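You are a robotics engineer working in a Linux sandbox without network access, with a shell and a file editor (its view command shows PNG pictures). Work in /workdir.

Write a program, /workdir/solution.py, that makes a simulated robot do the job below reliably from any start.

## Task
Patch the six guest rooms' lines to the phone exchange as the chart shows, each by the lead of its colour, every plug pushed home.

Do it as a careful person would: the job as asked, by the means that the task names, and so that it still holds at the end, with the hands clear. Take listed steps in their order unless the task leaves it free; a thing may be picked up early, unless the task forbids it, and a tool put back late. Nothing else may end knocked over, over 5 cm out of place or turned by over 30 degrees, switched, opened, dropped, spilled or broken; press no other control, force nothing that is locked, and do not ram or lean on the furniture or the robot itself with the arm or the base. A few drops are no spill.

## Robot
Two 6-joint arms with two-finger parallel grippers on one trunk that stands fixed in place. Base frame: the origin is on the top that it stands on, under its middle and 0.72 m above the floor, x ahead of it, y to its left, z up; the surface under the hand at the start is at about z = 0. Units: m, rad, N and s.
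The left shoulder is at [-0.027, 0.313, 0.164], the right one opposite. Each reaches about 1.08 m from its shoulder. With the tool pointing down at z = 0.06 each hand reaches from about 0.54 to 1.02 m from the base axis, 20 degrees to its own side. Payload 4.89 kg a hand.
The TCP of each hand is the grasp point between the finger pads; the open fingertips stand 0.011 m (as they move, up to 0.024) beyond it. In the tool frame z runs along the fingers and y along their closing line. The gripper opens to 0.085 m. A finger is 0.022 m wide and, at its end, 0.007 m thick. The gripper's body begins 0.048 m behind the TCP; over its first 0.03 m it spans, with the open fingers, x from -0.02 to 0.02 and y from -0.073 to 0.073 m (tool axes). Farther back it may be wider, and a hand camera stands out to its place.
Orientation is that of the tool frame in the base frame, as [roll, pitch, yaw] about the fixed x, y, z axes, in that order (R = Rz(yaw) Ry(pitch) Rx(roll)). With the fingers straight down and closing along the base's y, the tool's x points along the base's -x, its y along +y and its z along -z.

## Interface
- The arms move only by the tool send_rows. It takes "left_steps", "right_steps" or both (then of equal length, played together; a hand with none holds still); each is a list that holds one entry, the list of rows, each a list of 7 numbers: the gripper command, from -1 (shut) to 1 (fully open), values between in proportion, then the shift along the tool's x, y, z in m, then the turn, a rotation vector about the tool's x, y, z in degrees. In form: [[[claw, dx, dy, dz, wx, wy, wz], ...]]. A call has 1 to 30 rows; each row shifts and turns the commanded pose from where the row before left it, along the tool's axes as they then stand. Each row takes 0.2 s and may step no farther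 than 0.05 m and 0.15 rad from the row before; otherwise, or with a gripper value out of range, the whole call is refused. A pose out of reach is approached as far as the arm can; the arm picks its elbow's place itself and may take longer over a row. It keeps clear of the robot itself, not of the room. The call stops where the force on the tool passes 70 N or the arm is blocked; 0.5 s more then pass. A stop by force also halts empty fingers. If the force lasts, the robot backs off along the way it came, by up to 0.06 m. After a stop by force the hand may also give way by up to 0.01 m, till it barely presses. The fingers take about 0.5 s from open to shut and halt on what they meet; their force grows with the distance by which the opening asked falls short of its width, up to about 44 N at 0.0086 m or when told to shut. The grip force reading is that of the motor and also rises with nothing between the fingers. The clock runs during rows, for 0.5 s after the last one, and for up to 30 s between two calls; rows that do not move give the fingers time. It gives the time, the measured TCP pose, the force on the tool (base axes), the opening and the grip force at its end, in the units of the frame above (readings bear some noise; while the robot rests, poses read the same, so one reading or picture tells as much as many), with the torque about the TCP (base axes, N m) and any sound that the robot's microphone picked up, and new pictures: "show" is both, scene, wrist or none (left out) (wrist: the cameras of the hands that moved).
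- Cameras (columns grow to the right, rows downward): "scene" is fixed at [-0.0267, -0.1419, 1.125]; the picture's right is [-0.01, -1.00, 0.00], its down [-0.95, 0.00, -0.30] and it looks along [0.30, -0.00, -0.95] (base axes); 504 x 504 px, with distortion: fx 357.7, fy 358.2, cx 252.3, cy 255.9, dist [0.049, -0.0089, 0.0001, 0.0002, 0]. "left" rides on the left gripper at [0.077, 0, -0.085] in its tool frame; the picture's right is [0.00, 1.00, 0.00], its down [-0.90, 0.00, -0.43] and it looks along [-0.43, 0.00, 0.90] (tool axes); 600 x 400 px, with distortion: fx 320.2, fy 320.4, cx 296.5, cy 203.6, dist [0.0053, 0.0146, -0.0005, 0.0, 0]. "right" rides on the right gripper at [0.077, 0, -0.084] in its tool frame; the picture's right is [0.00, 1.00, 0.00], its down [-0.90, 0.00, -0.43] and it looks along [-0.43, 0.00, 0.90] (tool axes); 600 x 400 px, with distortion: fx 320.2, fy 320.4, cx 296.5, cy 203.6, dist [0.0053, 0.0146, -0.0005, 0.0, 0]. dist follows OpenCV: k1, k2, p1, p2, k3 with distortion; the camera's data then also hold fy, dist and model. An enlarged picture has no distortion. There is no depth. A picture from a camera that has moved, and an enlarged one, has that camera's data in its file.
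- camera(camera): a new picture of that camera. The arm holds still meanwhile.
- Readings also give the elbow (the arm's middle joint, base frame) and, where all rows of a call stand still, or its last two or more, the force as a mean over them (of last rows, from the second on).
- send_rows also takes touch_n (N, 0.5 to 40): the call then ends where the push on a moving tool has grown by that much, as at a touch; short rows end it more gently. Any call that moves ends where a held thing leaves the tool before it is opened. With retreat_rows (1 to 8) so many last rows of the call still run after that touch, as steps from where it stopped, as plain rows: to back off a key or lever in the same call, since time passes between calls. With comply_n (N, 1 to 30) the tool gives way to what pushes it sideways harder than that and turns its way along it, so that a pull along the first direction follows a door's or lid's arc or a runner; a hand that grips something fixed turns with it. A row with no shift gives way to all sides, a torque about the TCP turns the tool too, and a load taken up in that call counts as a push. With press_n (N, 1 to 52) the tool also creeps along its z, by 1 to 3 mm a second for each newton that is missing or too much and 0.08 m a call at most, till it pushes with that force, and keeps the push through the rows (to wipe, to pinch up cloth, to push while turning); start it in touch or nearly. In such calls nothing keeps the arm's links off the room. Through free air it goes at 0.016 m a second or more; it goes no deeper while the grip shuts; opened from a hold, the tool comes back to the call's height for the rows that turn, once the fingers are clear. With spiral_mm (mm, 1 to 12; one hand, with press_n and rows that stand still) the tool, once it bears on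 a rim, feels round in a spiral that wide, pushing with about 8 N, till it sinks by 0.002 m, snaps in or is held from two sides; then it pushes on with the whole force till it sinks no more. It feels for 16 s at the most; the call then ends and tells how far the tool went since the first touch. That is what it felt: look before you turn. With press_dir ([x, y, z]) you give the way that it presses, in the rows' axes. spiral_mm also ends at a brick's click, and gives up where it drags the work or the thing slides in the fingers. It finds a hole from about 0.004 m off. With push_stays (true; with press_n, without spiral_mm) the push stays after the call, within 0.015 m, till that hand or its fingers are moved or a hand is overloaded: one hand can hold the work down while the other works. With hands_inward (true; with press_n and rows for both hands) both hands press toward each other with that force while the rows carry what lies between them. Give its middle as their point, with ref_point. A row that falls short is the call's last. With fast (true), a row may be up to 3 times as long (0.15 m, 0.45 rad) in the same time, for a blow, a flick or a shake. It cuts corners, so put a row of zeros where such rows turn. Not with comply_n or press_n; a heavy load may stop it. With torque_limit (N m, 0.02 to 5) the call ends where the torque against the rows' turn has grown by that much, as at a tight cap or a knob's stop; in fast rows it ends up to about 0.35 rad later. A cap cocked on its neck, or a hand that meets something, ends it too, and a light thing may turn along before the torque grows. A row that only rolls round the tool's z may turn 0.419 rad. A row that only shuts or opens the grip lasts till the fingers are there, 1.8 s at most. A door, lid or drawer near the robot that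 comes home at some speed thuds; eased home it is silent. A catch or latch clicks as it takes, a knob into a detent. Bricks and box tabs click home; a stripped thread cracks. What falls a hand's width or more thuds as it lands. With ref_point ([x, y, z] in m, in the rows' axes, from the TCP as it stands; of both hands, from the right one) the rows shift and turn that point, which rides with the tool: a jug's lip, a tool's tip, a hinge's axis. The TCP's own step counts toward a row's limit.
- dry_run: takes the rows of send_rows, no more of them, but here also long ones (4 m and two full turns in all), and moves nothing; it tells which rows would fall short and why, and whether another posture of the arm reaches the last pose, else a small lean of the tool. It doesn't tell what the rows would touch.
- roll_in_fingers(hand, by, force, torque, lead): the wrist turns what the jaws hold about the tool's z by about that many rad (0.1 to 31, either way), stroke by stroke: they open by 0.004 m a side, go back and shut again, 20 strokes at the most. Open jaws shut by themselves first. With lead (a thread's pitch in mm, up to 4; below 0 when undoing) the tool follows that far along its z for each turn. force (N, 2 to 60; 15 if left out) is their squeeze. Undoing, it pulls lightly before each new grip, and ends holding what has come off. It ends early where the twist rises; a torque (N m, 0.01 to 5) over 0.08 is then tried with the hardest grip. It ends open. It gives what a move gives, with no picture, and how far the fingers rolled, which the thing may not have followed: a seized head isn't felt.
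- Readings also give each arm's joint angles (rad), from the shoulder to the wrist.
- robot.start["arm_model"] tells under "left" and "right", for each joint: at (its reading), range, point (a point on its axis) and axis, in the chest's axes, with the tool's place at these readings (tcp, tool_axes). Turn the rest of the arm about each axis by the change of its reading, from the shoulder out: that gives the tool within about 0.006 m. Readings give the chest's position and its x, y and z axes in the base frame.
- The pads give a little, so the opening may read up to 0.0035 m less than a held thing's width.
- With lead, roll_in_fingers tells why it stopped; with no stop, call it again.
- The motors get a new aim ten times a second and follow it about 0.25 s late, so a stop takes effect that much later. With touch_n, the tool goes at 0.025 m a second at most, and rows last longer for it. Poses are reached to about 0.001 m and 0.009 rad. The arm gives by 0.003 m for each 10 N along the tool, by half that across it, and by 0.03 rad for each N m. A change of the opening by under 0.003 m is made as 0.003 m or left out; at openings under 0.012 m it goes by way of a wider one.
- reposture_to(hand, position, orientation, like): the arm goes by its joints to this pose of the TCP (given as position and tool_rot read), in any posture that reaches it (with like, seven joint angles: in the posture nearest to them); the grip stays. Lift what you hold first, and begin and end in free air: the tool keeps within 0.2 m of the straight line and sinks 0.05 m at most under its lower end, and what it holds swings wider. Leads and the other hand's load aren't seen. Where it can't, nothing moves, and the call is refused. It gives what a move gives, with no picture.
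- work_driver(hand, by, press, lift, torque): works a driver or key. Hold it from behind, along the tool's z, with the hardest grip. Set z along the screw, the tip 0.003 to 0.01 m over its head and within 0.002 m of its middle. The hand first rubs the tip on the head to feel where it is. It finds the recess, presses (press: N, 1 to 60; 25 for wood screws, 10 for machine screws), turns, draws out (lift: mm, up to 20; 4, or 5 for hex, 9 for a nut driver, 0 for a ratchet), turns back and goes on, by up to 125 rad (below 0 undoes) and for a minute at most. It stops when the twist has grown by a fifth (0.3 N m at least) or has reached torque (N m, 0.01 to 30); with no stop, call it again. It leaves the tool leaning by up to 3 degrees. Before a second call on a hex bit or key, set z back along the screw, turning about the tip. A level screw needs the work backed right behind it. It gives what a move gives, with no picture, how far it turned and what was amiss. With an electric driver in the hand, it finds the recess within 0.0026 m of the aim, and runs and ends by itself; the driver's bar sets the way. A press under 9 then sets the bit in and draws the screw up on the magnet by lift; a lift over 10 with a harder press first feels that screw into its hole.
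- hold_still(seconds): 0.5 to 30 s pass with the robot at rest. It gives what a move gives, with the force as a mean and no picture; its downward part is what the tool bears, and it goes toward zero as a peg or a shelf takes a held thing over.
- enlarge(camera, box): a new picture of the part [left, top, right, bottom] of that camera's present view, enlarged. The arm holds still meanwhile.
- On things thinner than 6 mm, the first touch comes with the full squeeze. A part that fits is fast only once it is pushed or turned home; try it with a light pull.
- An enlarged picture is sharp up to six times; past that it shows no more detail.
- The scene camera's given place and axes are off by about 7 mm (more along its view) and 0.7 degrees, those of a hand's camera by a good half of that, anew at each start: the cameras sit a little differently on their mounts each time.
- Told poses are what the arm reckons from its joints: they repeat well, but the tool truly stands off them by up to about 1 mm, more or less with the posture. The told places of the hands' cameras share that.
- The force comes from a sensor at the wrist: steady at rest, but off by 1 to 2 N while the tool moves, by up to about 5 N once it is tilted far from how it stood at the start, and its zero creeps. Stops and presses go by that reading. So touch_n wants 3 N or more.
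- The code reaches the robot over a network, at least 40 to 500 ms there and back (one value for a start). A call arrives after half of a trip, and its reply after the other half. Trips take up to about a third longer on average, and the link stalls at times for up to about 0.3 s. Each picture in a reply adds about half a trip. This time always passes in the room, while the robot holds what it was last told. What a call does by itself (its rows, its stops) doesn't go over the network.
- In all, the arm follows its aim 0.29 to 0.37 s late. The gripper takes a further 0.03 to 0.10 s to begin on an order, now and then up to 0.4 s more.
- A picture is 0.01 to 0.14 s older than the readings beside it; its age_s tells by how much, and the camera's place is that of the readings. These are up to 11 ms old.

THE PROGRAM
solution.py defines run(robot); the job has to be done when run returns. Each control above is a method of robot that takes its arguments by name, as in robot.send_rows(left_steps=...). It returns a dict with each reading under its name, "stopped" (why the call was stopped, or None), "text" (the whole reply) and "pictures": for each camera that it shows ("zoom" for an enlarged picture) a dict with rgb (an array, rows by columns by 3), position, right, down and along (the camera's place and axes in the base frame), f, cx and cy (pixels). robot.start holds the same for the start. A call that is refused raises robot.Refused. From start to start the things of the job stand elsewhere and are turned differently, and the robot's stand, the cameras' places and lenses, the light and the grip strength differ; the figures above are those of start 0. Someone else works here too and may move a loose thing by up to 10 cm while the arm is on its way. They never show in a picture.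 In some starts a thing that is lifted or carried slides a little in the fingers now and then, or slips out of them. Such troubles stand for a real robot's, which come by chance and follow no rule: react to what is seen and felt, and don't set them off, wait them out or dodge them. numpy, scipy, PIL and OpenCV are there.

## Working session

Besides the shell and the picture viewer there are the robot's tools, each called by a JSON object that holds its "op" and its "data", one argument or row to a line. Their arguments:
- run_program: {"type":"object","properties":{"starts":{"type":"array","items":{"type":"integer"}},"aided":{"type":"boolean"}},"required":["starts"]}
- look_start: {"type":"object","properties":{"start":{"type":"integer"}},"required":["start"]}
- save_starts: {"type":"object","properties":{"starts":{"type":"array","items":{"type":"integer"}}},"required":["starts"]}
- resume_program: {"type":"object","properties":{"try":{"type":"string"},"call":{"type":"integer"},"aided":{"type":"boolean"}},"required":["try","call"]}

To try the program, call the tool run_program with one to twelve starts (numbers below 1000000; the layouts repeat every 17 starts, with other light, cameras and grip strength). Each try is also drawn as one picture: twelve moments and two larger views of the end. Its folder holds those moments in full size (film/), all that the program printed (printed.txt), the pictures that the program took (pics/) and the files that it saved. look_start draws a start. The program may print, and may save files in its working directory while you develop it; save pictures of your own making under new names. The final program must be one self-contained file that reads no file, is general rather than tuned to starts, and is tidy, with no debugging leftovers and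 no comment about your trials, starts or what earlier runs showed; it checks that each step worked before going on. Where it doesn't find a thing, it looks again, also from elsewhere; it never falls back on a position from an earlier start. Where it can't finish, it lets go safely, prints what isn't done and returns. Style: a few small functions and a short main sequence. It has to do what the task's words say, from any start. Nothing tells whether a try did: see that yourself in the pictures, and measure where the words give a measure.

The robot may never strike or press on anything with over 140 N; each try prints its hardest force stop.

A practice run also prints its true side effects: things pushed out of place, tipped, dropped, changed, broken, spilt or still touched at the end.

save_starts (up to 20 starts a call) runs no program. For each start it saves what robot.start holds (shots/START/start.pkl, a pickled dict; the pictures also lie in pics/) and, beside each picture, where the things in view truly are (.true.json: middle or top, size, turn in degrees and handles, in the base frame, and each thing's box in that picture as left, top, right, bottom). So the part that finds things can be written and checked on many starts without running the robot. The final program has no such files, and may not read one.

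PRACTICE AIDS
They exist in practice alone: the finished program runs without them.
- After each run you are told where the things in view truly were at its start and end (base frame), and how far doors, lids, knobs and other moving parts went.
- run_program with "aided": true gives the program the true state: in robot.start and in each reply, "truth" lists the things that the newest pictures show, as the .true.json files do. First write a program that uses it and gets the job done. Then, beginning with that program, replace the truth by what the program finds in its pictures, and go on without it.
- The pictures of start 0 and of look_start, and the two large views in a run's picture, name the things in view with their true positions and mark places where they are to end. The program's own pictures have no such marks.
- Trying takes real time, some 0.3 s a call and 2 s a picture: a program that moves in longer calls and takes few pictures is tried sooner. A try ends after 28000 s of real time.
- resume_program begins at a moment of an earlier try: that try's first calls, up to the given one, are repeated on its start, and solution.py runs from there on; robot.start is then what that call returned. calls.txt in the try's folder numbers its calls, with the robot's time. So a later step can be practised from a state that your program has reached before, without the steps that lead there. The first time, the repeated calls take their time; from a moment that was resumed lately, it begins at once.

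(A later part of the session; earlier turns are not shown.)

```bash
cd /workdir && cat src/f_desk.py
```

```text
# ---------------------------------------------------------------- moving about the desk

CARRY_LEVEL, TRAVEL_LEVEL, LANES = 0.085, 0.11, (-0.09, -0.06, -0.035)
LEAST_HAND_RADIUS, WRIST_RADII = 0.13, (0.29, 0.35)
DESK_BEHIND, DESK_HALF_WIDTH = 0.44, 0.74
CAMERA_POLE = link_solid((0, 0, 0), (0, 0, 0.5), 0.03), Solid(np.vstack(
    [block([-0.055, 0.055], [-0.055, 0.055], [0, 0.02]), block([-0.04, 0.075], [-0.03, 0.03], [0.115])]), False)
NARROW_GAP, WIDE_GAP, LOOKING_GAP = 20 * MM, 26 * MM, 60 * MM

# Postures from which to look at the desk: the hand's yaw and pitch, and the view's angle to the fingers.
FROM_ABOVE = [(yaw, pitch, 15) for yaw in (0, -90, 90) for pitch in (0, 20, 40)]
STRAIGHT_DOWN = (0, 15, 15), (0, 28, 28), (-90, 20, 20), (90, 20, 20)

# The ways to hold a plug so that it can go into a jack, as the hand's frame in the plug's.
JACK_GRIPS = [pose((-back * MM, 0, 0), pitch=lean) @ pose(yaw=yaw)
              for yaw in (0, 180) for back, lean in ((3, 0), (6, 7), (9, 15))]


@dataclass(frozen=True)
class Jack:
    box: int
    number: int

    def frame(self, arm, depth=HOME):
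        """The frame of a plug whose nose is so deep in this jack."""
        return arm.boxes[self.box] @ shift(*JACKS[self.number]) @ shift(depth - NOSE_TIP)

    def approach(self, arm, grip, depth=-3.5 * MM):
        """The places by which a hand comes down in front of this jack."""
        front = arm.place_for(self.frame(arm, depth) @ grip)
        return at_level(front, CARRY_LEVEL), front

    def __str__(self):
        return f"room 11{self.number + 1}" if self.box == GUESTS else f"exchange {'ABCDEF'[self.number]}"


ALL_JACKS = [Jack(box, number) for box in (GUESTS, EXCHANGE) for number in range(len(JACKS))]


@functools.lru_cache
def hand_outline(gap):
    """Points on the fingers, gripper, wrist and camera, in the hand's frame."""
    inner = gap / 2 / MM
    heights, depths, widths = np.transpose([
        (-2.5, 11, inner + 7), (1.5, 11, inner + 12.5), (5.5, 11, inner + 14.5), (35, 11, inner + 16),
        (44, 19, inner + 31), (55, 20, inner + 33), (88, 25, 68), (105, 38, 68), (120, 40, 45), (190, 42, 42),
        (210, 55, 55), (330, 60, 60)])
    points = [block([-105, -80, -55], [-25, 0, 25], [85, 110, 135])]
    for z in [-2.5, 1.5, *np.arange(5.5, 110, 5), *np.arange(120, 331, 30)]:
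        ys = np.linspace(inner if z < 70 else 0, np.interp(z, heights, widths), 3)
        points.append(block(np.linspace(-1, 1, 4) * np.interp(z, heights, depths), [*ys, *-ys], [z]))
    return np.vstack(points) * MM


def finger_solids(arm):
    inner = arm.gap / 2 / MM - 3
    return [Solid(apply(arm.frame, block([-13, 13], [side * inner, side * (inner + 12)], [0, 40]) * MM), False)
            for side in (1, -1)]


def link_solids(arm, frame):
    """The base, shoulder and upper arm with the hand at this frame."""
    joints = arm.joints(frame)
    corners = [(*arm.base, 0.03), *([] if joints is None else joints[:3])]
    return [link_solid(start, end, LINK_RADIUS + 0.015) for start, end in zip(corners, corners[1:])]


def rest_place(arm):
    return np.array([0.09, arm.sign * 0.15, 0.63, 0, 0, 0])


def clearance(points, solids):
    return min((solid.distance(points).min() for solid in solids), default=1.0)


def off_base(arm, place, wrist_radius):
    """The place with the hand leant and drawn away from its own arm's base; None if it is far enough."""
    frame = frame_of(place)
    radius = np.linalg.norm(place[:2] - arm.base)
    out = np.array([*(place[:2] - arm.base), 0]) / radius
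    push = max(0, LEAST_HAND_RADIUS - radius)
    lean = np.arcsin(max(-1, (wrist_radius - radius - push) / WRIST[2])) - np.arcsin(frame[:3, 2] @ out)
    frame = twist([0, 0, 0, *np.cross((0, 0, lean), out)]) @ frame
    return np.array([*(place[:3] + push * out), *place_of(frame, place[3])[3:]]) if lean > 0 else None


def round_base(arm, corners, wrist_radius=WRIST_RADII[0]):
    """The way through the corners, bent where the hand would come too near its own arm's base."""
    places = [corners[0]]
    for start, end in zip(corners, corners[1:]):
        steps = np.linspace(start, end, int(np.linalg.norm((end - start)[:2]) / 0.035) + 2)[1:]
        *between, last = [off_base(arm, place, wrist_radius) for place in steps]
        places += [place for place in between if place is not None] + [end if last is None else last]
    return [*places[:-1], corners[-1]]


class Desk:
    """The two arms, of which one works at a time, and what is known of the things on the desk."""

    def __init__(self, robot):
        self.arms = [Arm(robot, side) for side in ("left", "right")]
        self.working = set(self.arms)
        self.idle_links = {arm: link_solids(other, frame_of(rest_place(other)))
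                           for arm, other in itertools.permutations(self.arms)}
        self.no_direct = False  # DEV
        self.middle, self.solids = shift(0.3), []
        self.hands = {jack: [] for jack in ALL_JACKS}
        self.wanted, self.seated, self.draped = {}, {}, set()
        self.overview, self.last_seen, self.tried = None, {}, []

    def local(self, points):
        """Points as seen from the middle between the two boxes."""
        return apply(inv(self.middle), points)

    def nearest_first(self, point):
        return sorted(self.arms, key=lambda arm: -arm.sign * self.local(point)[1])

    def seats(self, colour):
        """Where the plugs of a colour sit in their jacks."""
        return [jack.frame(self.arms[0])[:3, 3] for jack in self.seated if self.wanted[jack] == colour]

    def seat(self, jack):
        """Note that a plug sits in this jack, and keep the fingers off it and its stiff end of cord."""
        self.seated[jack] = Solid(apply(jack.frame(self.arms[0]), [*BODY, *ring(-38 * MM, 4 * MM)]))

    def room(self, arm, frame, gap):
        """How far hand and arm stay from the boxes, the chart and the walls; -1 if out of reach."""
        joints = arm.joints(frame)
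        if joints is None:
            return -1.0

        def leeway(points):
            x, y, _ = self.local(points).T
            return min(clearance(points, self.solids), DESK_BEHIND - x.max(), DESK_HALF_WIDTH - np.abs(y).max())

        links = np.linspace(joints[2:-1], joints[3:], 6).reshape(-1, 3)
        return min(leeway(apply(frame, hand_outline(gap))), min(leeway(links), *links[:, 2]) - LINK_RADIUS)

    def over_boxes(self, points, margin=0.055):
        """Which of the points lie over the boxes, behind them or within a margin in front of them."""
        x, y, _ = self.local(points).T
        return (x > -margin) & (np.abs(y) < BOX_SPACING + 0.01)

    def in_lane(self, place, lane, level):
        """The place drawn back to a lane in front of the boxes."""
        x, y, _ = self.local(place[:3])
        return np.array([*apply(self.middle, (min(x, lane), y, 0))[:2], level, *place[3:]])

    def is_free(self, arm, places, first=None):
        """Whether the way through the places is roomy, or at least no tighter than at its ends."""
        room = [self.room(arm, frame_of(place), arm.gap) for place in arm.path(places, 0.025, 15, first)]
        return min(room) >= min(0.012, room[0], max(room[-1], 0)) - 2 * MM

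    def route(self, arm, goal, then=()):
        """Places that lead the hand clear of everything to the goal, or None. Leads go by a lane."""
        carrying = arm.gap == 0
        level = CARRY_LEVEL if carrying else TRAVEL_LEVEL
        first, last = (at_level(place, max(place[2], level)) for place in (arm.aim, goal))
        low = min(first[2], last[2])
        lanes = [[self.in_lane(place, lane, low) for place in (first, last)] for lane in LANES]
        level_way = [at_level(first, low), at_level(last, low)]
        turn_first = [np.array([*first[:3], *last[3:]]), at_level(last, max(first[2], last[2]))]
        if not carrying:
            ways = [[], level_way, turn_first, lanes[1]]
        elif self.over_boxes(np.linspace(first, last, 20)[:, :3]).any():
            ways = [*lanes, level_way]
        else:
            ways = [level_way, *lanes]
        for way, wrist_radius in itertools.product(ways, WRIST_RADII if carrying else WRIST_RADII[:1]):
            places = [*round_base(arm, [first, *way, last], wrist_radius), goal]
            if self.is_free(arm, places, first) and arm.can_reach(*places, *then):
                return places
        return None

    def straighten(self, arm):
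        """Stand a steeply leaning hand upright, if need be farther from its arm's base."""
        if frame_of(arm.aim)[2, 2] < 0.85:
            self.back_out(arm)

    def back_out(self, arm):
        """Leave a cramped posture: away from the arm's base, upward and upright."""
        bearing = np.degrees(np.arctan2(*(arm.aim[:2] - arm.base)[::-1]))
        for up, away, aside in itertools.product((0.04, 0.15), (0.06, 0.15, 0), (0, 0.1, -0.1)):
            moved = arm.aim + [*apply(pose(yaw=bearing), (away, aside, up)), 0, 0, 0]
            places = [at_level(arm.aim, arm.aim[2] + 0.01), moved, moved * [1, 1, 1, 1, 0, 0]]
            if self.is_free(arm, places) and arm.can_reach(*places):
                return arm.go_or_return(*places)
        return False

    def travel(self, arm, goal, then=()):
        places = self.route(arm, goal, then)
        return places is not None and arm.go_or_return(*places)

    def park(self, arm):
        rest = rest_place(arm)
        for _ in range(3):
            if self.travel(arm, rest):
                self.working.discard(arm)
                return
            if not self.travel(arm, rest + [0.25, -arm.sign * 0.1, -0.22, 0, 0, 0]):
                self.back_out(arm)
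        raise Trouble(f"the {arm.side} arm did not get out of the way")

    def use(self, arm):
        """Make room for an arm by parking the other one."""
        for other in self.working - {arm}:
            self.park(other)
        self.working.add(arm)

    def lookouts(self, point, distance, postures):
        """Arms and places from which to look at a point; first those that are new and from which little is hidden."""
        around, found = block(*[np.linspace(-0.09, 0.09, 7)] * 2, [0.01]) + (*point[:2], 0), []
        for rank, arm in enumerate(self.nearest_first(point)):
            solids = self.solids + self.idle_links[arm]
            for number, posture in enumerate(postures):
                place = arm.viewpoint((*point[:2], 0), distance, *posture)
                frame = frame_of(place)
                if self.room(arm, frame, LOOKING_GAP) > 0.02:
                    rays = np.linspace(around, (frame @ arm.camera_in_hand)[:3, 3], 20)
                    hidden = np.any([solid.distance(rays) < 0 for solid in solids + link_solids(arm, frame)], (0, 1))
                    found.append((40 * hidden.mean() + 8 * rank + number + 2 * self.tries_near(frame, 0.04), arm, place))
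        return [(arm, place) for _, arm, place in sorted(found, key=lambda item: item[0])]

    def survey(self, point, size=0.15, distance=0.38, postures=FROM_ABOVE):
        """A look from above at the desk within `size` of a point, or None if no camera gets there."""
        for arm, place in self.lookouts(point, distance, postures):
            self.use(arm)
            arm.gap = LOOKING_GAP
            if self.travel(arm, place):
                arm.robot.tag = 'survey'  # DEV
                self.tried.append(arm.frame)
                view = arm.look(apply(pose((*point[:2], 0), place[3]), [(-size, 0, 0), (size, 0, 0)]))
                if arm.table_tint is None:
                    around = grid(*[np.linspace(-0.08, 0.08, 40)] * 2, [0])[:, :, 0] + point
                    arm.table_tint = np.median(tints(sample(view.rgb, view.project(around))), (0, 1))
                return self.see(arm, view)
        return None

    def see(self, arm, view):
        """The view with its leads and loose plugs made out."""
        solids = [*self.solids, *CAMERA_POLE, *finger_solids(arm)]
        solids += [solid for each in self.arms for solid in link_solids(each, each.frame)]
        sight = Sight(view, arm.table_tint, solids)
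        arm.robot.note(solids=[(q.planes, np.unique(q.points.astype(np.float32), axis=0)[::1 if len(q.points) < 900 else 4], q.coloured) for q in solids], tint=arm.table_tint)  # DEV
        sight.plugs = [plug for plug in sight.plugs if all(
            np.linalg.norm(view.project(seat) - view.project(plug.frame[:3, 3])) > 0.012 * sight.scale
            for seat in self.seats(plug.colour))]
        self.last_seen.update({plug.colour: plug.frame[:3, 3] for plug in sight.plugs if plug.is_clear})
        return sight

    def tries_near(self, frame, distance):
        """How often a hand has been to about this place for the present jack; in the same posture counts more."""
        return sum(1 + 0.5 * np.allclose(frame, earlier, atol=0.08)
                   for earlier in self.tried if apart(frame, earlier) < distance)


# ---------------------------------------------------------------- getting to know the desk

def raise_arms(desk):
    for arm in sorted(desk.arms, key=lambda arm: arm.sign * arm.aim[1]):
        arm.go(at_level(arm.aim, max(arm.aim[2], 0.33)), (0.36, arm.sign * 0.36, 0.5, 0, 0, 0))


def locate_boxes(desk, arm):
    """Find the boxes from above, looking again until they are in the middle of the picture."""
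    for y in (0, 0.15, -0.12):
        middle = shift(0.3, y)
        for _ in range(3):
            arm.go(arm.viewpoint(apply(middle, (0.04, 0, BOX_HEIGHT)), 0.40, slant=15))
            guess, (score, middle) = middle, find_boxes(arm.look())
            print('boxes', round(score, 2), middle[:2, 3], yaw_of(middle))  # DEV
            if score > 0.45 and apart(guess, middle) < 0.03:
                desk.middle = middle
                desk.solids = [box_solid(middle @ shift(y=side * BOX_SPACING / 2)) for side in (1, -1)]
                return
    raise Trouble("the jack boxes were not found")


def calibrate(desk, arm):
    """Look at the jacks from several sides to learn the camera's mount and the boxes' frames."""
    sightings = []
    arm.mount, arm.boxes, _ = adjust(sightings, desk.middle)
    for aside in (35, 20):
        postures = (0, -20, 0.24), (-aside, -15, 0.2), (0, 0, 0.2), (aside, -15, 0.2)
        for which, (yaw, pitch, distance) in itertools.product((GUESTS, EXCHANGE)[::arm.sign], postures):
            row = apply(arm.boxes[which], block([0], [-0.125, 0.125], [0.01, 0.06]))
            if any(desk.travel(arm, arm.viewpoint(row.mean(0), distance, yaw, lean, 28)) for lean in (pitch, 0)):
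                view = arm.look(row)
                sightings.append((view, which, find_jacks(view, arm.boxes[which], which, 0.02)))
                arm.mount, arm.boxes, _ = adjust(sightings, desk.middle)
        sightings = [(view, which, find_jacks(view, arm.boxes[which], which, 3 * MM)) for view, which, _ in sightings]
        arm.mount, arm.boxes, misfit = adjust(sightings, desk.middle)
        print('calibrated', arm.side, [len(s[2]) for s in sightings], round(misfit, 2), (arm.boxes[0] + arm.boxes[1])[:3, 3] / 2)  # DEV
        counts = np.bincount([which for _, which, jacks in sightings for _ in jacks], minlength=2)
        if counts.min() >= 10 and misfit < 1.5:
            between = np.mean(arm.boxes, axis=0)
            desk.middle = pose((*between[:2, 3], 0), yaw_of(between))
            desk.solids[:2] = map(box_solid, arm.boxes)
            return
    raise Trouble(f"the {arm.side} camera did not make out the jacks")


def learn_reach(desk, arm):
    """Note for each jack the grips in which this arm can bring a plug to it."""
    arm.gap = NARROW_GAP
    desk.travel(arm, arm.place_for(desk.middle @ shift(0, -arm.sign * 0.1, 0.2)))
    for jack, grip in itertools.product(ALL_JACKS, JACK_GRIPS):
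        above, front = jack.approach(arm, grip, -5 * MM)
        if desk.route(arm, above, [front]) is not None:
            desk.hands[jack].append((arm, grip))
    print('reach', arm.side, [''.join(str(i) for i, g in enumerate(JACK_GRIPS) if any(a is arm and h is g for a, h in desk.hands[j])) for j in ALL_JACKS])  # DEV


def study_chart(desk, arm):
    """Read which colour each jack is to get, looking again until the chart is clear."""
    for y in (0, 0.1, -0.1):
        chart = desk.middle @ shift(0.18, y)
        for _ in range(3):
            centre = apply(chart @ SHEET, (0.15, 0, 0))
            any(desk.travel(arm, arm.viewpoint(centre, 0.40, 0, pitch, 19)) for pitch in (-30, -20, -10))
            view = arm.look()
            score, chart = find_chart(view, desk.middle)
            rows = read_chart(view, chart)
            print('chart', round(score, 2), chart[:2, 3], yaw_of(chart), rows)  # DEV
            if rows and score > 0.62:
                desk.solids.append(chart_solid(chart))
                desk.wanted = {Jack(box, number): COLOURS.index(colour)
                               for colour, numbers in rows.items() for box, number in enumerate(numbers)}
                return
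    raise Trouble("the chart could not be read")


def get_to_know(desk):
    left, right = desk.arms
    raise_arms(desk)
    desk.use(left)
    locate_boxes(desk, left)
    calibrate(desk, left)
    study_chart(desk, left)
    learn_reach(desk, left)
    desk.use(right)
    calibrate(desk, right)
    learn_reach(desk, right)


def order_leads(desk):
    """Look over both sides of the desk; the leads' colours, side by side and uppermost first.

    That side begins whose loose ends will be drawn farthest in front of the boxes.
    """
    breaks = np.zeros(len(COLOURS))
    for x, y in ((0.14, -0.37), (-0.08, -0.37), (0.14, 0.37), (-0.08, 0.37)):
        sight = desk.survey(apply(desk.middle, (x, y, 0)))
        breaks += [sight.breaks(colour) if sight else 0 for colour in range(len(COLOURS))]
    ys = [desk.local(desk.last_seen.get(colour, (0, -1, 0)))[1] for colour in range(len(COLOURS))]
    inward = {jack: desk.local(jack.frame(desk.arms[0])[:3, 3])[1] * np.sign(ys[colour]) for jack, colour in desk.wanted.items()}
    first_side = ys[desk.wanted[min((jack for jack in inward if inward[jack] > 0), key=inward.get)]]
    print('breaks', dict(zip(COLOURS, breaks.tolist())))  # DEV
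    return sorted(range(len(COLOURS)), key=lambda colour: (ys[colour] * first_side < 0, abs(ys[colour]) > BOX_SPACING, breaks[colour], abs(ys[colour])))
```

```bash
cd /workdir && cat src/c_boxes.py src/d_chart.py src/e_leads.py src/e_leadz_held.py
```

```text
# ---------------------------------------------------------------- the two jack boxes

# A box's frame lies on the table under the middle of its face; x points into the jacks.
BOX_WIDTH, BOX_DEPTH, BOX_HEIGHT, BOX_SPACING = 0.222, 0.090, 0.062, 0.234
JACKS = np.array([[0, (2.5 - n) * 36 * MM, 30 * MM] for n in range(6)])
JACK_HALF_SIZE = np.array([6.7, 4.9]) * MM
GUESTS, EXCHANGE = 0, 1


def log_grey(view):
    return np.log(view.rgb.mean(2) + 8)


def detail(image, fine, coarse):
    image = image.astype(np.float32)
    return cv2.GaussianBlur(image, (0, 0), fine) - cv2.GaussianBlur(image, (0, 0), coarse)


def find_boxes(view):
    """Best match of the pale guest box beside the dark exchange: score and frame between them."""
    cell = 2.5 * MM
    xs, ys = np.arange(0.15, 0.60, cell), np.arange(-0.58, 0.58, cell)
    tx, ty = np.arange(0, BOX_DEPTH + 0.02, cell), np.arange(-0.25, 0.251, cell)
    x, y = tx[:, None], np.abs(np.abs(ty) - BOX_SPACING / 2)
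    labels = (np.abs(x - 0.012) < 0.007) & (np.abs(y % 0.036 - 0.018) < np.where(ty > 0, 0.014, 0.006))
    titles = (np.abs(x - 0.051) < 0.006) & (y < 0.077)
    tops = (x < BOX_DEPTH) & (y < BOX_WIDTH / 2)
    template = detail(tops * np.where(ty > 0, 0.7, -0.8) * (1 - 0.9 * (labels | titles)), 1, 4)
    plane, grey, found = grid(xs, ys, [BOX_HEIGHT])[:, :, 0], log_grey(view), []
    for yaw in np.arange(-15, 15.1, 1.0):
        top = detail(sample(grey, view.project(apply(pose(yaw=yaw), plane))), 1, 4)
        _, score, _, (col, row) = cv2.minMaxLoc(cv2.matchTemplate(top, template, cv2.TM_CCOEFF_NORMED))
        found.append((score, pose(yaw=yaw) @ shift(xs[row] - tx[0], ys[col] - ty[0])))
    return max(found, key=lambda item: item[0])


def peak(scores):
    """The highest score and its (row, column), between the cells."""
    row, col = np.add(np.unravel_index(scores[1:-1, 1:-1].argmax(), np.subtract(scores.shape, 2)), 1)
    lines = np.array([scores[row - 1:row + 2, col], scores[row, col - 1:col + 2]])
    offset = lines @ [-0.5, 0, 0.5] / np.maximum(lines @ [-1, 2, -1], 1e-9)
    return scores[row, col], np.array([row, col]) + np.clip(offset, -1, 1)


def find_jacks(view, box, which, slack):
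    """The jacks that show within `slack` of where they are expected, as (number, pixel)."""
    cell = 0.25 * MM
    outside = np.max(np.abs(grid(np.arange(-44, 45), np.arange(-36, 37))) * cell - JACK_HALF_SIZE, -1)
    dark_hole, bright_rim = -1.0 * (outside < 0), (outside < 0.5 * MM) - 1.6 * (outside < -0.5 * MM)
    template = detail(dark_hole if which == GUESTS else bright_rim, 2, 14)
    room = int(slack / cell)
    face = grid([0], np.arange(-44 - room, 45 + room), np.arange(-36 - room, 37 + room))[0] * cell
    grey, matches = log_grey(view), {}
    for number, jack in enumerate(JACKS):
        if view.shows(apply(box, jack), margin=20):
            patch = sample(grey, view.project(apply(box, jack + face)))
            matches[number] = cv2.matchTemplate(detail(patch, 1.5, 14), template, cv2.TM_CCOEFF_NORMED)
    if len(matches) < 3:
        return []
    votes = sum(cv2.dilate(match.clip(0) ** 2, np.ones((13, 13))) for match in matches.values())
    common = peak(cv2.GaussianBlur(votes, (0, 0), 3))[1]
    near = np.abs(grid(*[np.arange(2 * room + 1)] * 2) - common).max(-1) < 16
    peaks = {number: peak(match * near) for number, match in matches.items()}
    return [(number, view.project(apply(box, JACKS[number] + [0, *(at - room) * cell])))
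            for number, (score, at) in peaks.items() if score > 0.7]


def adjust(sightings, middle):
    """The camera's mount and the boxes' frames, beside a rough middle, that best explain the jacks seen."""
    spread = np.array([[5, 5, 5, 7, 7, 7], [12, 12, 0.4, 1.5, 0.1, 20], [3, 3, 0.3, 1.5, 0.1, 10]]) * MM

    def unpack(values):
        mount, both, each = values.reshape(3, 6) * spread
        return twist(mount), [middle @ twist(both) @ shift(y=side * BOX_SPACING / 2) @ twist(side * each)
                              for side in (1, -1)]

    def misfit(values):
        mount, boxes = unpack(values)
        errors = [values]
        for view, which, jacks in sightings:
            view.frame = view.told @ mount
            errors += [(view.project(apply(boxes[which], JACKS[number])) - pixel) / view.focal / 0.0015
                       for number, pixel in jacks]
        return np.concatenate(errors)

    fit = least_squares(misfit, np.zeros(18), loss="soft_l1", f_scale=2, ftol=1e-4)
    return *unpack(fit.x), np.sqrt(np.sum(fit.fun[18:] ** 2) / max(len(fit.fun) - 18, 1))


# ---------------------------------------------------------------- the chart

# The chart's frame lies on the table under the middle of its lower edge; x of SHEET runs up it.
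SHEET = pose((0, 0, 4 * MM), pitch=-60)
CHART_WIDTH, CHART_LENGTH, CHART_DEPTH = 0.42, 0.30, 0.22
CHART_ROWS = 0.052 + 0.034 * np.arange(6)
DIGIT_COLUMN, LETTER_COLUMN = 0.135, -0.143
INKS = {"red": (0.85, 0.2, 0.2), "yellow": (1.0, 0.8, 0.2), "green": (0.2, 0.62, 0.3),
        "blue": (0.15, 0.35, 0.75), "purple": (0.55, 0.22, 0.7), "white": (1.0, 1.0, 1.0)}


def find_chart(view, middle):
    """Best match of the chart's print somewhere behind the boxes: score and frame."""
    cell = 3 * MM
    ups, ys = np.arange(0.03, 0.29, cell), np.arange(-160, 161) * cell
    up, y = ups[:, None], ys[np.abs(ys) < 0.2]
    rows = np.abs(up - CHART_ROWS).min(1, keepdims=True) < 0.012
    columns = (np.abs(y) < 0.102) + 0.6 * (np.abs(y - 0.155) < 0.03) + 0.7 * (np.abs(y - LETTER_COLUMN) < 0.011)
    template = detail(-(rows * columns + 0.7 * (up > 0.261)), 1, 8)
    paleness, sheet = np.log(view.rgb.min(2) + 20), apply(SHEET, grid(ups, ys, [0])[:, :, 0])

    def match(x, yaw):
        frame = middle @ pose((x, 0, 0), yaw)
        flat = detail(sample(paleness, view.project(apply(frame, sheet))), 1, 8)
        scores = cv2.matchTemplate(flat, template, cv2.TM_CCOEFF_NORMED)[0]
        return scores.max(), x, yaw, frame @ shift(y=ys[scores.argmax()] - y[0])

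    best = (0, 0.2, 0)
    for step, count in ((1, 13), (0.25, 4)):
        steps = step * np.arange(-count, count + 1)
        tries = itertools.product(best[1] + 0.01 * steps, best[2] + 3 * steps[np.abs(steps) < 9])
        best = max((match(x, yaw) for x, yaw in tries), key=lambda item: item[0])
    return best[0], best[3]


def glyph(ink):
    """The blot of ink nearest to the middle of a patch, stretched to a standard size."""
    labels, count = ndimage.label(ink > (ink.min() + ink.max()) / 2)
    sizes = ndimage.sum_labels(np.outer(*map(np.hanning, ink.shape)), labels, range(1, count + 1))
    shape = ink[ndimage.find_objects(labels)[np.argmax(sizes)]] if count else ink
    shape = detail(cv2.resize(shape, (24, 32), interpolation=cv2.INTER_AREA), 1.2, 12).ravel()
    return (shape - shape.mean()) / (shape.std() * np.sqrt(shape.size) + 1e-9)


def assign(likeness, names):
    """One name for each row, each name used once, and the poorest likeness among them."""
    rows, columns = linear_sum_assignment(likeness, maximize=True)
    return [names[column] for column in columns], likeness[rows, columns].min()


def read_chart(view, chart):
    """For each lead's colour its guest jack and its exchange jack; None if the print is unclear."""
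    def patches(y, half_width, half_height):
        area = grid(np.linspace(half_height, -half_height, 64), np.linspace(half_width, -half_width, 64), [0])
        return [sample(view.rgb, view.project(apply(chart @ SHEET, area[:, :, 0] + [row, y, 0])))
                for row in CHART_ROWS]

    def read_column(y, half_width, signs, font):
        drawn = [cv2.putText(np.zeros((100, 100), np.uint8), sign, (20, 80), font, 3, 255, 10) for sign in signs]
        seen = [glyph(-patch.mean(2)) for patch in patches(y, half_width, 0.017)]
        return assign(np.inner(seen, [glyph(image.astype(np.float32)) for image in drawn]), range(6))

    inks = [np.median(bar, (0, 1)) / np.median(paper, (0, 1))
            for bar, paper in zip(patches(-0.08, 0.012, 0.006), patches(-0.117, 0.006, 0.006))]
    colours, colour_fit = assign(1 - cdist(inks, list(INKS.values())), list(INKS))
    rooms, room_fit = read_column(DIGIT_COLUMN - 0.002, 0.0125, "123456", cv2.FONT_HERSHEY_COMPLEX)
    letters, letter_fit = read_column(LETTER_COLUMN, 0.017, "ABCDEF", cv2.FONT_HERSHEY_DUPLEX)
    print('fits', np.round([colour_fit, room_fit, letter_fit], 2), end=' ')  # DEV
    if min(colour_fit, room_fit, letter_fit) > 0.4:
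        return dict(zip(colours, zip(rooms, letters)))
    return None


# ---------------------------------------------------------------- seeing the leads

def block(xs, ys, zs):
    return grid(xs, ys, zs).reshape(-1, 3)


class Solid:
    """A convex obstacle; a coloured one could be mistaken for a lead."""

    def __init__(self, corners, coloured=True):
        hull = ConvexHull(corners)
        self.planes, self.coloured = hull.equations, coloured
        self.points = np.linspace(corners[hull.simplices], corners[np.roll(hull.simplices, 1, 1)], 12).reshape(-1, 3)

    def distance(self, points):
        return (points @ self.planes[:, :3].T + self.planes[:, 3]).max(-1)


def box_solid(box):
    return Solid(apply(box, block([0, BOX_DEPTH], [-BOX_WIDTH / 2 - MM, BOX_WIDTH / 2 + MM], [0, BOX_HEIGHT])), False)


def chart_solid(chart):
    """The chart with a margin above and the space behind it."""
    sides = [-CHART_WIDTH / 2 - 4 * MM, CHART_WIDTH / 2 + 4 * MM]
    sheet = apply(SHEET, block([-4 * MM, CHART_LENGTH + 0.02], sides, [0]))
    return Solid(apply(chart, [*sheet, *block([CHART_DEPTH], sides, [0, sheet[:, 2].max()])]))


def link_solid(start, end, radius):
    ball = block(*[[-1, -0.4, 0.4, 1]] * 3)
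    ball = radius * ball / np.linalg.norm(ball, axis=1, keepdims=True)
    return Solid(np.vstack([start + ball, end + ball]))


def fill_hull(image, pixels, value):
    hull = cv2.convexHull(np.round(np.clip(pixels, -2e4, 2e4) * 16).astype(np.int32))
    return cv2.fillConvexPoly(image, hull, value, cv2.LINE_8, 4)


def ring(x, radius):
    angles = np.radians(np.arange(0, 360, 30))
    return np.column_stack([np.full(12, x), radius * np.cos(angles), radius * np.sin(angles)])


# A plug's frame lies on its axis where the fingers hold it; x points to its nose.
NOSE_TIP, HOME, PLUG_LEVEL = 27.5 * MM, 13 * MM, 7 * MM
BODY = np.vstack([block([-9.3, 14.5], [-7.5, 7.5], [-6, 6]), block([-8.3, 13.5], [-6.5, 6.5], [-7, 7])]) * MM
NOSE = block([14.5, 27.5], [-5.9, 5.9], [-4, 4]) * MM
BOOT = np.vstack([ring(-9, 4.2), ring(-20, 2.8)]) * MM
STUB = np.vstack([ring(-20, 1.8), ring(-28, 1.8)]) * MM

# Tints are log(red / green) and log(green / blue), less those of the table.
COLOURS = list(INKS)
RED, YELLOW, GREEN, BLUE, PURPLE, WHITE, CARTON, BARE, HIDDEN = range(9)
TINTS = {(0.8, -0.08): RED, (0.48, -0.16): RED, (0.02, 0.7): YELLOW, (-0.65, 0.28): GREEN, (-0.45, 0.08): GREEN,
         (-0.45, -0.7): BLUE, (0.33, -0.78): PURPLE, (0.25, -0.55): PURPLE, (0.15, 0.31): CARTON,
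         (0, 0): BARE, (0.05, 0.12): BARE, (-0.1, -0.2): BARE, (-0.42, -0.32): BARE}


def tints(rgb):
    return -np.diff(np.log(rgb + 10), axis=-1)


class Sight:
    """A view in which each pixel is labelled as a lead's colour, carton, bare or hidden."""

    def __init__(self, view, table_tint, solids):
        self.view, self.scale = view, view.focal[0] / view.frame[2, 3]
        rgb = cv2.GaussianBlur(view.rgb, (0, 0), 0.8)
        nearest = cdist((tints(rgb) - table_tint).reshape(-1, 2), list(TINTS)).argmin(1)
        labels = np.uint8(list(TINTS.values()))[nearest].reshape(rgb.shape[:2])
        for solid in solids:
            ahead = solid.points[apply(inv(view.frame), solid.points)[:, 2] > 0.02]
            if len(ahead):
                covered = fill_hull(0 * labels, view.project(ahead), 1) > 0
                labels[covered & (solid.coloured | (labels >= WHITE))] = HIDDEN
        plain = (labels == BARE) & ~ndimage.binary_dilation(labels < WHITE, iterations=3)
        whiteness = self.whiteness(rgb, plain) * plain
        blue = rgb[..., 2]
        bright = (whiteness > np.where(blue > 235, 0.2, 0.36)) & (blue > np.percentile(blue, 40))
        labels[ndimage.binary_propagation(bright, mask=whiteness > 0.2)] = WHITE
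        cores, rims = (cv2.morphologyEx(np.uint8(labels == CARTON), cv2.MORPH_OPEN, self.disc(width)) for width in (0.02, 0.004))
        cartons = rims & cv2.dilate(cores, self.disc(0.03))
        labels[labels == CARTON] = BARE
        for outline in cv2.findContours(cartons, cv2.RETR_EXTERNAL, cv2.CHAIN_APPROX_SIMPLE)[0]:
            labels[(fill_hull(0 * cartons, outline[:, 0], 1) > 0) & (labels >= WHITE)] = CARTON
        self.labels = labels
        self.plugs = [plug for colour in range(len(COLOURS)) for plug in self.find_plugs(colour)]

    def disc(self, width):
        return cv2.getStructuringElement(cv2.MORPH_ELLIPSE, (int(width * self.scale) | 1,) * 2)

    def whiteness(self, rgb, plain):
        """How much brighter and less tan each pixel is than the plain pixels around it."""
        value = np.log(rgb + 10) @ np.float32([-0.6, 0, 1])
        step = max(1, int(2.5 * MM * self.scale))
        nearest = ndimage.distance_transform_edt(~plain[::step, ::step], return_indices=True)[1]
        around = ndimage.median_filter(value[::step, ::step][tuple(nearest)], 25, mode="nearest")
        return value - cv2.resize(around, value.shape[::-1])

    def label_at(self, points):
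        pixels = np.clip(np.round(self.view.project(points)), 0, self.view.size - 1).astype(int)
        return np.where(self.view.shows(points), self.labels[pixels[..., 1], pixels[..., 0]], HIDDEN)

    def missing_cord(self, colour, frame):
        """The share of the stretch behind a plug in which no thin cord shows."""
        behind = self.label_at(apply(frame, grid(np.arange(-42, -25, 4), np.arange(-14, 15), [-2])[:, :, 0] * MM))
        widths = np.sum(behind == colour, axis=1)
        excused = np.any(behind == HIDDEN, axis=1) & (colour != WHITE)
        return np.mean((widths > 9) + (widths == 0) * np.where(excused, 0.4, 1))

    def fit_plug(self, colour, spot, yaws=range(0, 360, 15)):
        """The plug outline that best covers the colour near a spot: score and frame."""
        cell, half, room = 0.6 * MM, 62, 20
        steps = np.arange(-half - room, half + room + 1) * cell
        area = spot + grid(steps, steps, [0])[:, :, 0]
        labels = self.label_at(area)
        evidence = np.float32(np.where(labels == colour, 1, np.where(labels < BARE, 0, -1)))
        evidence[labels == HIDDEN] = -0.3

        def match(yaw):
            frame = pose(spot, yaw)
            body, boot, stub, nose = [
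                fill_hull(np.zeros((2 * half + 1,) * 2, np.uint8), half + (self.view.at_height(
                    self.view.project(apply(frame, part)), spot[2]) - spot)[:, 1::-1] / cell, 1)
                for part in (BODY, BOOT, STUB, NOSE)]
            inside = body | boot | stub
            halo = (cv2.dilate(body | boot, np.ones((11, 11))) > inside) * np.where(nose, colour != WHITE, 1)
            template = np.float32(inside / inside.sum() - halo / halo.sum()) / 2
            score, at = peak(cv2.matchTemplate(evidence, template, cv2.TM_CCORR))
            frame = shift(*(at - room) * cell) @ frame
            return score - 0.3 * self.missing_cord(colour, frame), yaw, frame

        best = max(map(match, yaws), key=lambda item: item[0])
        best = max(map(match, best[1] + np.arange(-10, 11, 2)), key=lambda item: item[0])
        return Plug(colour, best[2], best[0], self)

    def find_plugs(self, colour):
        """Whatever looks at all like a plug of this colour."""
        cover = cv2.GaussianBlur(np.float32(self.labels == colour), (0, 0), 4 * MM * self.scale)
        blobs, count = ndimage.label((cover > 0.55) & (cover == cv2.dilate(cover, self.disc(0.012))))
        found = [self.fit_plug(colour, self.view.at_height((column, row), PLUG_LEVEL))
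                 for row, column in ndimage.maximum_position(cover, blobs, range(1, count + 1))]
        found += [self.fit_plug(colour, apply(plug.frame, (0, side * 0.02, 0))) for plug in found for side in (1, -1)
                  if plug.score > 0.5 and self.label_at(apply(plug.frame, (0, side * 0.016, 0))) == colour]
        return [plug for plug in found if plug.score > 0.35
                and not any(other.score > plug.score and apart(plug.frame, other.frame) < 0.012 for other in found)]

    def find_cord(self, colour):
        """Frames on the table wherever a lead's cord runs straight, with x along it."""
        points = self.view.at_height(np.argwhere(self.labels == colour)[::2, ::-1], 2 * MM)[:, :2]
        for point in points[np.unique(np.round(points / 0.012), axis=0, return_index=True)[1]]:
            near = points[np.linalg.norm(points - point, axis=1) < 0.014]
            spreads, axes = np.linalg.eigh(np.cov(near.T, bias=True))
            if (0.7 * MM) ** 2 < spreads[0] < (1.9 * MM) ** 2 and spreads[1] > (7 * MM) ** 2:
                yield pose((*near.mean(0), 0), np.degrees(np.arctan2(axes[1, 1], axes[0, 1])))

    def breaks(self, colour):
        """How often a lead passes under another one; white, which fades beside any colour, counts half."""
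        mask = np.uint8(self.labels == colour)
        pieces, _ = ndimage.label(mask, np.ones((3, 3)))
        long = [max(mask[area].shape) > 0.02 * self.scale for area in ndimage.find_objects(pieces)]
        mask = np.uint8([False, *long])[pieces]
        others = cv2.dilate(np.uint8((self.labels <= WHITE) & (self.labels != colour)), self.disc(0.005))
        joined, _ = ndimage.label(mask | cv2.dilate(mask, self.disc(0.016)) & others, np.ones((3, 3)))
        return (sum(long) - len(np.unique(joined[mask > 0]))) / (2 if colour == WHITE else 1)


@dataclass(eq=False)
class Plug:
    colour: int
    frame: np.ndarray
    score: float
    sight: Sight

    def in_view(self):
        return bool(self.sight.view.shows(apply(self.frame, [*BODY, *BOOT])).all())

    @property
    def is_clear(self):
        return bool(self.score > 0.58 and self.in_view)

    def solid(self):
        return Solid(apply(self.frame, [*NOSE, *BODY, *BOOT]))


# ---------------------------------------------------------------- seeing a plug in the fingers

def both_sides(*edges):
    return [np.multiply(edge, [1, side, 1]) for edge in edges for side in (1, -1)]


EDGES_FROM_BEHIND = both_sides(
    [(26.6, 3, 4), (26.6, 5.5, 4)], [(19, 5.87, 4), (26, 5.87, 4)], [(14.5, 0, 6.6), (14.5, 5, 6.6)],
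    [(-8.1, 4.1, -6.6), (-8.1, 5.8, -6.6)], [(-19, 2.9, 0), (-15, 3.4, 0)])
EDGES_FROM_AHEAD = both_sides(
    [(28, 0, 1.5), (28, 4.5, 1.5)], [(26, 0, 4), (26, 5, 4)], [(19, 5.87, 4), (25.5, 5.87, 4)],
    [(15.1, 0, 4), (15.1, 5, 4)], [(-8.1, 4, 6.6), (-8.1, 5.8, 6.6)])


def fit_held_plug(view, expected):
    """How well a plug's edges show near the expected frame, and its shift along x and z and pitch from there."""
    ends = np.array(EDGES_FROM_BEHIND if (inv(expected) @ view.frame)[0, 3] < 0 else EDGES_FROM_AHEAD) * MM
    x, y, z = np.linspace(ends[:, 0], ends[:, 1], 8).T
    lengthwise = ends[:, 0, 0] != ends[:, 1, 0]

    def contrast(moves, blur):
        dx, dy, dz, pitch = (moves * [MM, MM, MM, np.pi / 180]).T[..., None, None]
        points = [dx + x * np.cos(pitch) + z * np.sin(pitch), dy + y, dz + z * np.cos(pitch) - x * np.sin(pitch)]
        pixels = view.project(apply(expected, np.stack(points, -1))).reshape(len(moves), -1, 2)
        slopes = np.gradient(cv2.GaussianBlur(np.sqrt(view.rgb), (0, 0), blur) * blur, axis=(0, 1))
        down, across = (np.linalg.norm(sample(slope, pixels).reshape(-1, *x.shape, 3).mean(2), axis=2) for slope in slopes)
        return np.log(0.03 + np.where(lengthwise, across, down)).mean(1)

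    def search(around, steps, counts, blur):
        tries = grid(*[step * np.arange(-count, count + 1) for step, count in zip(steps, counts)]).reshape(-1, 4)
        moves = around + tries
        scores = contrast(moves, blur) - 0.1 * np.linalg.norm(moves / [3, 2, 3, 6], axis=1)
        return scores.max(), moves[scores.argmax()]

    _, move = search(0, (0.5, 1, 1, 2), (14, 1, 7, 10), 3.5)
    _, move = search(move, (0.25, 0.2, 0.5, 0.7), (12, 3, 6, 5), 1.8)
    score, move = search(move, (0.1, 0.1, 0.2, 0.3), (12, 2, 5, 5), 1.3)
    return score, move[0] * MM, move[2] * MM, move[3]
```

```bash
cd /workdir && cat src/dev_log.py names.py st.py lg.py ins.sh; ls; ls runs 2>/dev/null | tail -30
```

```text
import pickle, time, builtins
_out = open('out.txt', 'w')
np.set_printoptions(precision=4, suppress=True, linewidth=200)
def print(*a, **k):
    builtins.print(*a, **k, file=_out, flush=True)
class Tap:
    """Dev wrapper: logs calls and pictures."""
    def __init__(s, robot):
        s.r = robot; s.start = robot.start; s.Refused = robot.Refused; s.n = s.moves = 0; s.tag = ''; s.state = {k: v for k, v in robot.start.items() if k not in ('pictures', 'text')}
        s.f = open('log.pkl', 'wb'); s.truth = robot.start.get('truth'); s.desk = None; s.dry = open('dry.txt', 'w')
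    def note(s, **k):
        if s.f.tell() > 30e6 and 'pic' in k: s.f = open(f'log{s.n:05d}.pkl', 'wb')
        pickle.dump(dict(n=s.n, tag=s.tag, **k), s.f); s.f.flush()
    def error(s, plug):
        T = [t for t in s.truth or [] if COLOURS[plug.colour]+' phone' in t['name'] and 'yaw' in t]
        if not T: return ''
        t = min(T, key=lambda t: np.linalg.norm(t['centre'] - plug.frame[:3, 3]))
        return 'true ' + str((apply(inv(plug.frame), t['centre'])*1e3 - [4.8, 0, 0]).round(1)) + f" {t.get('tilt')}"
    def __getattr__(s, name):
        fn = getattr(s.r, name)
        def call(**k):
            o = fn(**k); s.n += 1; s.moves += name != 'dry_run'
            if 'time' in o: s.state = {a: v for a, v in o.items() if a not in ('pictures', 'text', 'truth')}
            if name in ('camera', 'enlarge'):
                p = dict(list(o['pictures'].values())[0]); s.truth = o.get('truth')
                p['rgb'] = cv2.imencode('.png', p['rgb'])[1]; x = {}
                if s.desk:
                    a = s.desk.arms[k['camera'] == 'right']
                    x = dict(mount=a.mount, boxes=a.boxes, tint=a.table_tint, hand=a.frame)
                s.note(pic=p, side=k['camera'], state=s.state, truth=o.get('truth'), **x); s.tag = ''
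            elif name == 'dry_run':
                if 'fall short' in o['text']: builtins.print(s.n, o['text'][:230], file=s.dry, flush=True)
            else:
                if o['stopped'] or 'out of reach' in o['text']:
                    print('   !!', s.n, [l[:200] for l in o['text'].split('\n') if 'stopped' in l or 'out of reach' in l])
                for l in o['text'].split('\n'):
                    if 'heard' in l and l.strip() != 'heard: snap': print('   !!', s.n, l)
            return o
        return call
CAP = 750
def meddle(desk, plugs, jacks, attempt): pass
def peek(grasp, spot): pass
import symtable,builtins,sys,re
src=open('solution.py').read(); top=symtable.symtable(src,'solution.py','exec')
known={s.get_name() for s in top.get_symbols() if s.is_assigned() or s.is_imported() or s.is_namespace()}
def walk(t):
    for s in t.get_symbols():
        if s.is_global() and s.is_referenced() and s.get_name() not in known and not hasattr(builtins,s.get_name()): print('UNDEFINED',t.get_name(),s.get_name())
    for c in t.get_children(): walk(c)
walk(top)
for n in known|set(re.findall(r'def (\w+)',src)):
    if len(re.findall(r'\b'+n+r'\b',src))<2 and n!='run' and n[0]!='_': print('unused',n)
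import sys,re,glob
# one line per start: per jack a string of attempt outcomes
for d in sorted(glob.glob('runs/%03d_start*'%int(sys.argv[1])),key=lambda d:int(d.split('start')[1])):
    T=open(d+'/out.txt').read(); parts=re.split(r'\n(?=\w+ -> )',T); out=[]; last=None
    for p in parts[1:]:
        k=re.match(r'(\w)\w* -> \w+ (\w+)',p); k=k.group(1)+k.group(2)
        g=re.search(r'grasp \w+ (\w+)',p); g=g.group(1)[0] if g else '?'
        t=re.search(r'took ([\d.]+)',p); t=float(t.group(1)) if t else 0
        c='+' if ' in at' in p else 's' if 'on its side' in p else 'N' if 'NOT IN' in p else '!' if 'Trying' in p else 'h' if 'held' in p else 'a' if t>.0157 else 'S' if .012<t<.01445 else g.upper()
        if 'FORCED' in p: c='*'+c
        if k!=last: out.append(k+':'); last=k
        out[-1]+=c
    print(d[9:],' '.join(o for o in out if not o.endswith(':+')),re.findall(r'PRESS AGAIN.*|Giving.*|LEFT.*',T),'thud'*T.count('thud'))
import sys,re,glob
# condensed log: only attempts that were not plain successes (or all with -a)
full='-a' in sys.argv
for a in [x for x in sys.argv[1:] if x[0]!='-']:
  for d in sorted(glob.glob('runs/%03d_start%s'%(int(a.split('_')[0]),(a.split('_')+['*'])[1])),key=lambda d:int(d.split('start')[1])):
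    T=open(d+'/out.txt').read(); print('==',d)
    parts=re.split(r'\n(?=\w+ -> )',T)
    for l in parts[0].split('\n'):
        if '!!' in l or '-r' in sys.argv and l.startswith('reach'): print(l[:170])
    for p in parts[1:]:
        L=[re.sub(' +',' ',l.strip()) for l in p.split('\n') if not l.startswith(('    push','inspect')) and l.strip()]
        s=' | '.join(L)
        s=re.sub(r'the force on the tool changed by as much[^|]*','touch ',s); s=re.sub(r'\(the readings are[^|]*','',s); s=re.sub(r'Trying the .*? again: ','T: ',s)
        s=re.sub(r'\["?\'?stopped in row \d+ \(\w+ hand\): ','',s).replace('exchange ','').replace('room ','').replace('. ',' ').replace('.]',']').replace('[ ','[').replace('grasp ','').replace('score ','')
        s=re.sub(r' t [\d.]+','',s).replace(' -> ','>').replace(' call ','@')
        plain='in at 0.0 0.0' in s and '!!' not in s and 'T:' not in s
        if full or not plain: print(s[:420])
        elif 'LEFT' in s: print(s[s.index('LEFT'):])
grep inspect runs/$1_start*/out.txt | awk '{s=$1; sub(/.*start/,"",s); sub(/\/.*/,"",s); if(s!=p) printf "\n%s: ",s; p=s; if ($6<-1.0||$6>1||$5<0.6) printf "%s:%s(%s) ",$3,$6,$5}'; echo
cal.pkl
chart.pkl
dev0.py
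devlib.py
e1.py
e2.py
e3.py
e4.py
e5.py
e6.py
e7.py
ed.py
held.pkl
ins.sh
lg.py
lg.sh
mk.sh
mont.py
names.py
o0.txt
o1.txt
pics
rs.py
runs
sh.py
shots
solution.py
src
src_v1
src_v2
src_v3
src_v4
src_v5
src_v6
src_v7
src_v8
src_v9
st.py
start0
sv.py
t1.py
t10.py
t11.py
t12.py
t13.py
t14.py
t15.py
t16.py
t17.py
t18.py
t19.py
t2.py
t20.py
t21.py
t22.py
t23.py
t24.py
t25.py
t26.py
t27.py
t28.py
t29.py
t3.py
t30.py
t31.py
t32.py
t33.py
t34.py
t4.py
t5.py
t6.py
t7.py
t8.py
t9.py
v
024_start66
025_start52
026_start52
027_start53
027_start54
027_start59
027_start60
027_start67
027_start69
027_start72
027_start75
027_start79
027_start80
027_start81
027_start82
028_start79
029_start79
030_start79
031_start1011
031_start1014
031_start1031
031_start1048
031_start1065
031_start1082
031_start1099
031_start1116
031_start1133
031_start1150
031_start1167
031_start1184
```

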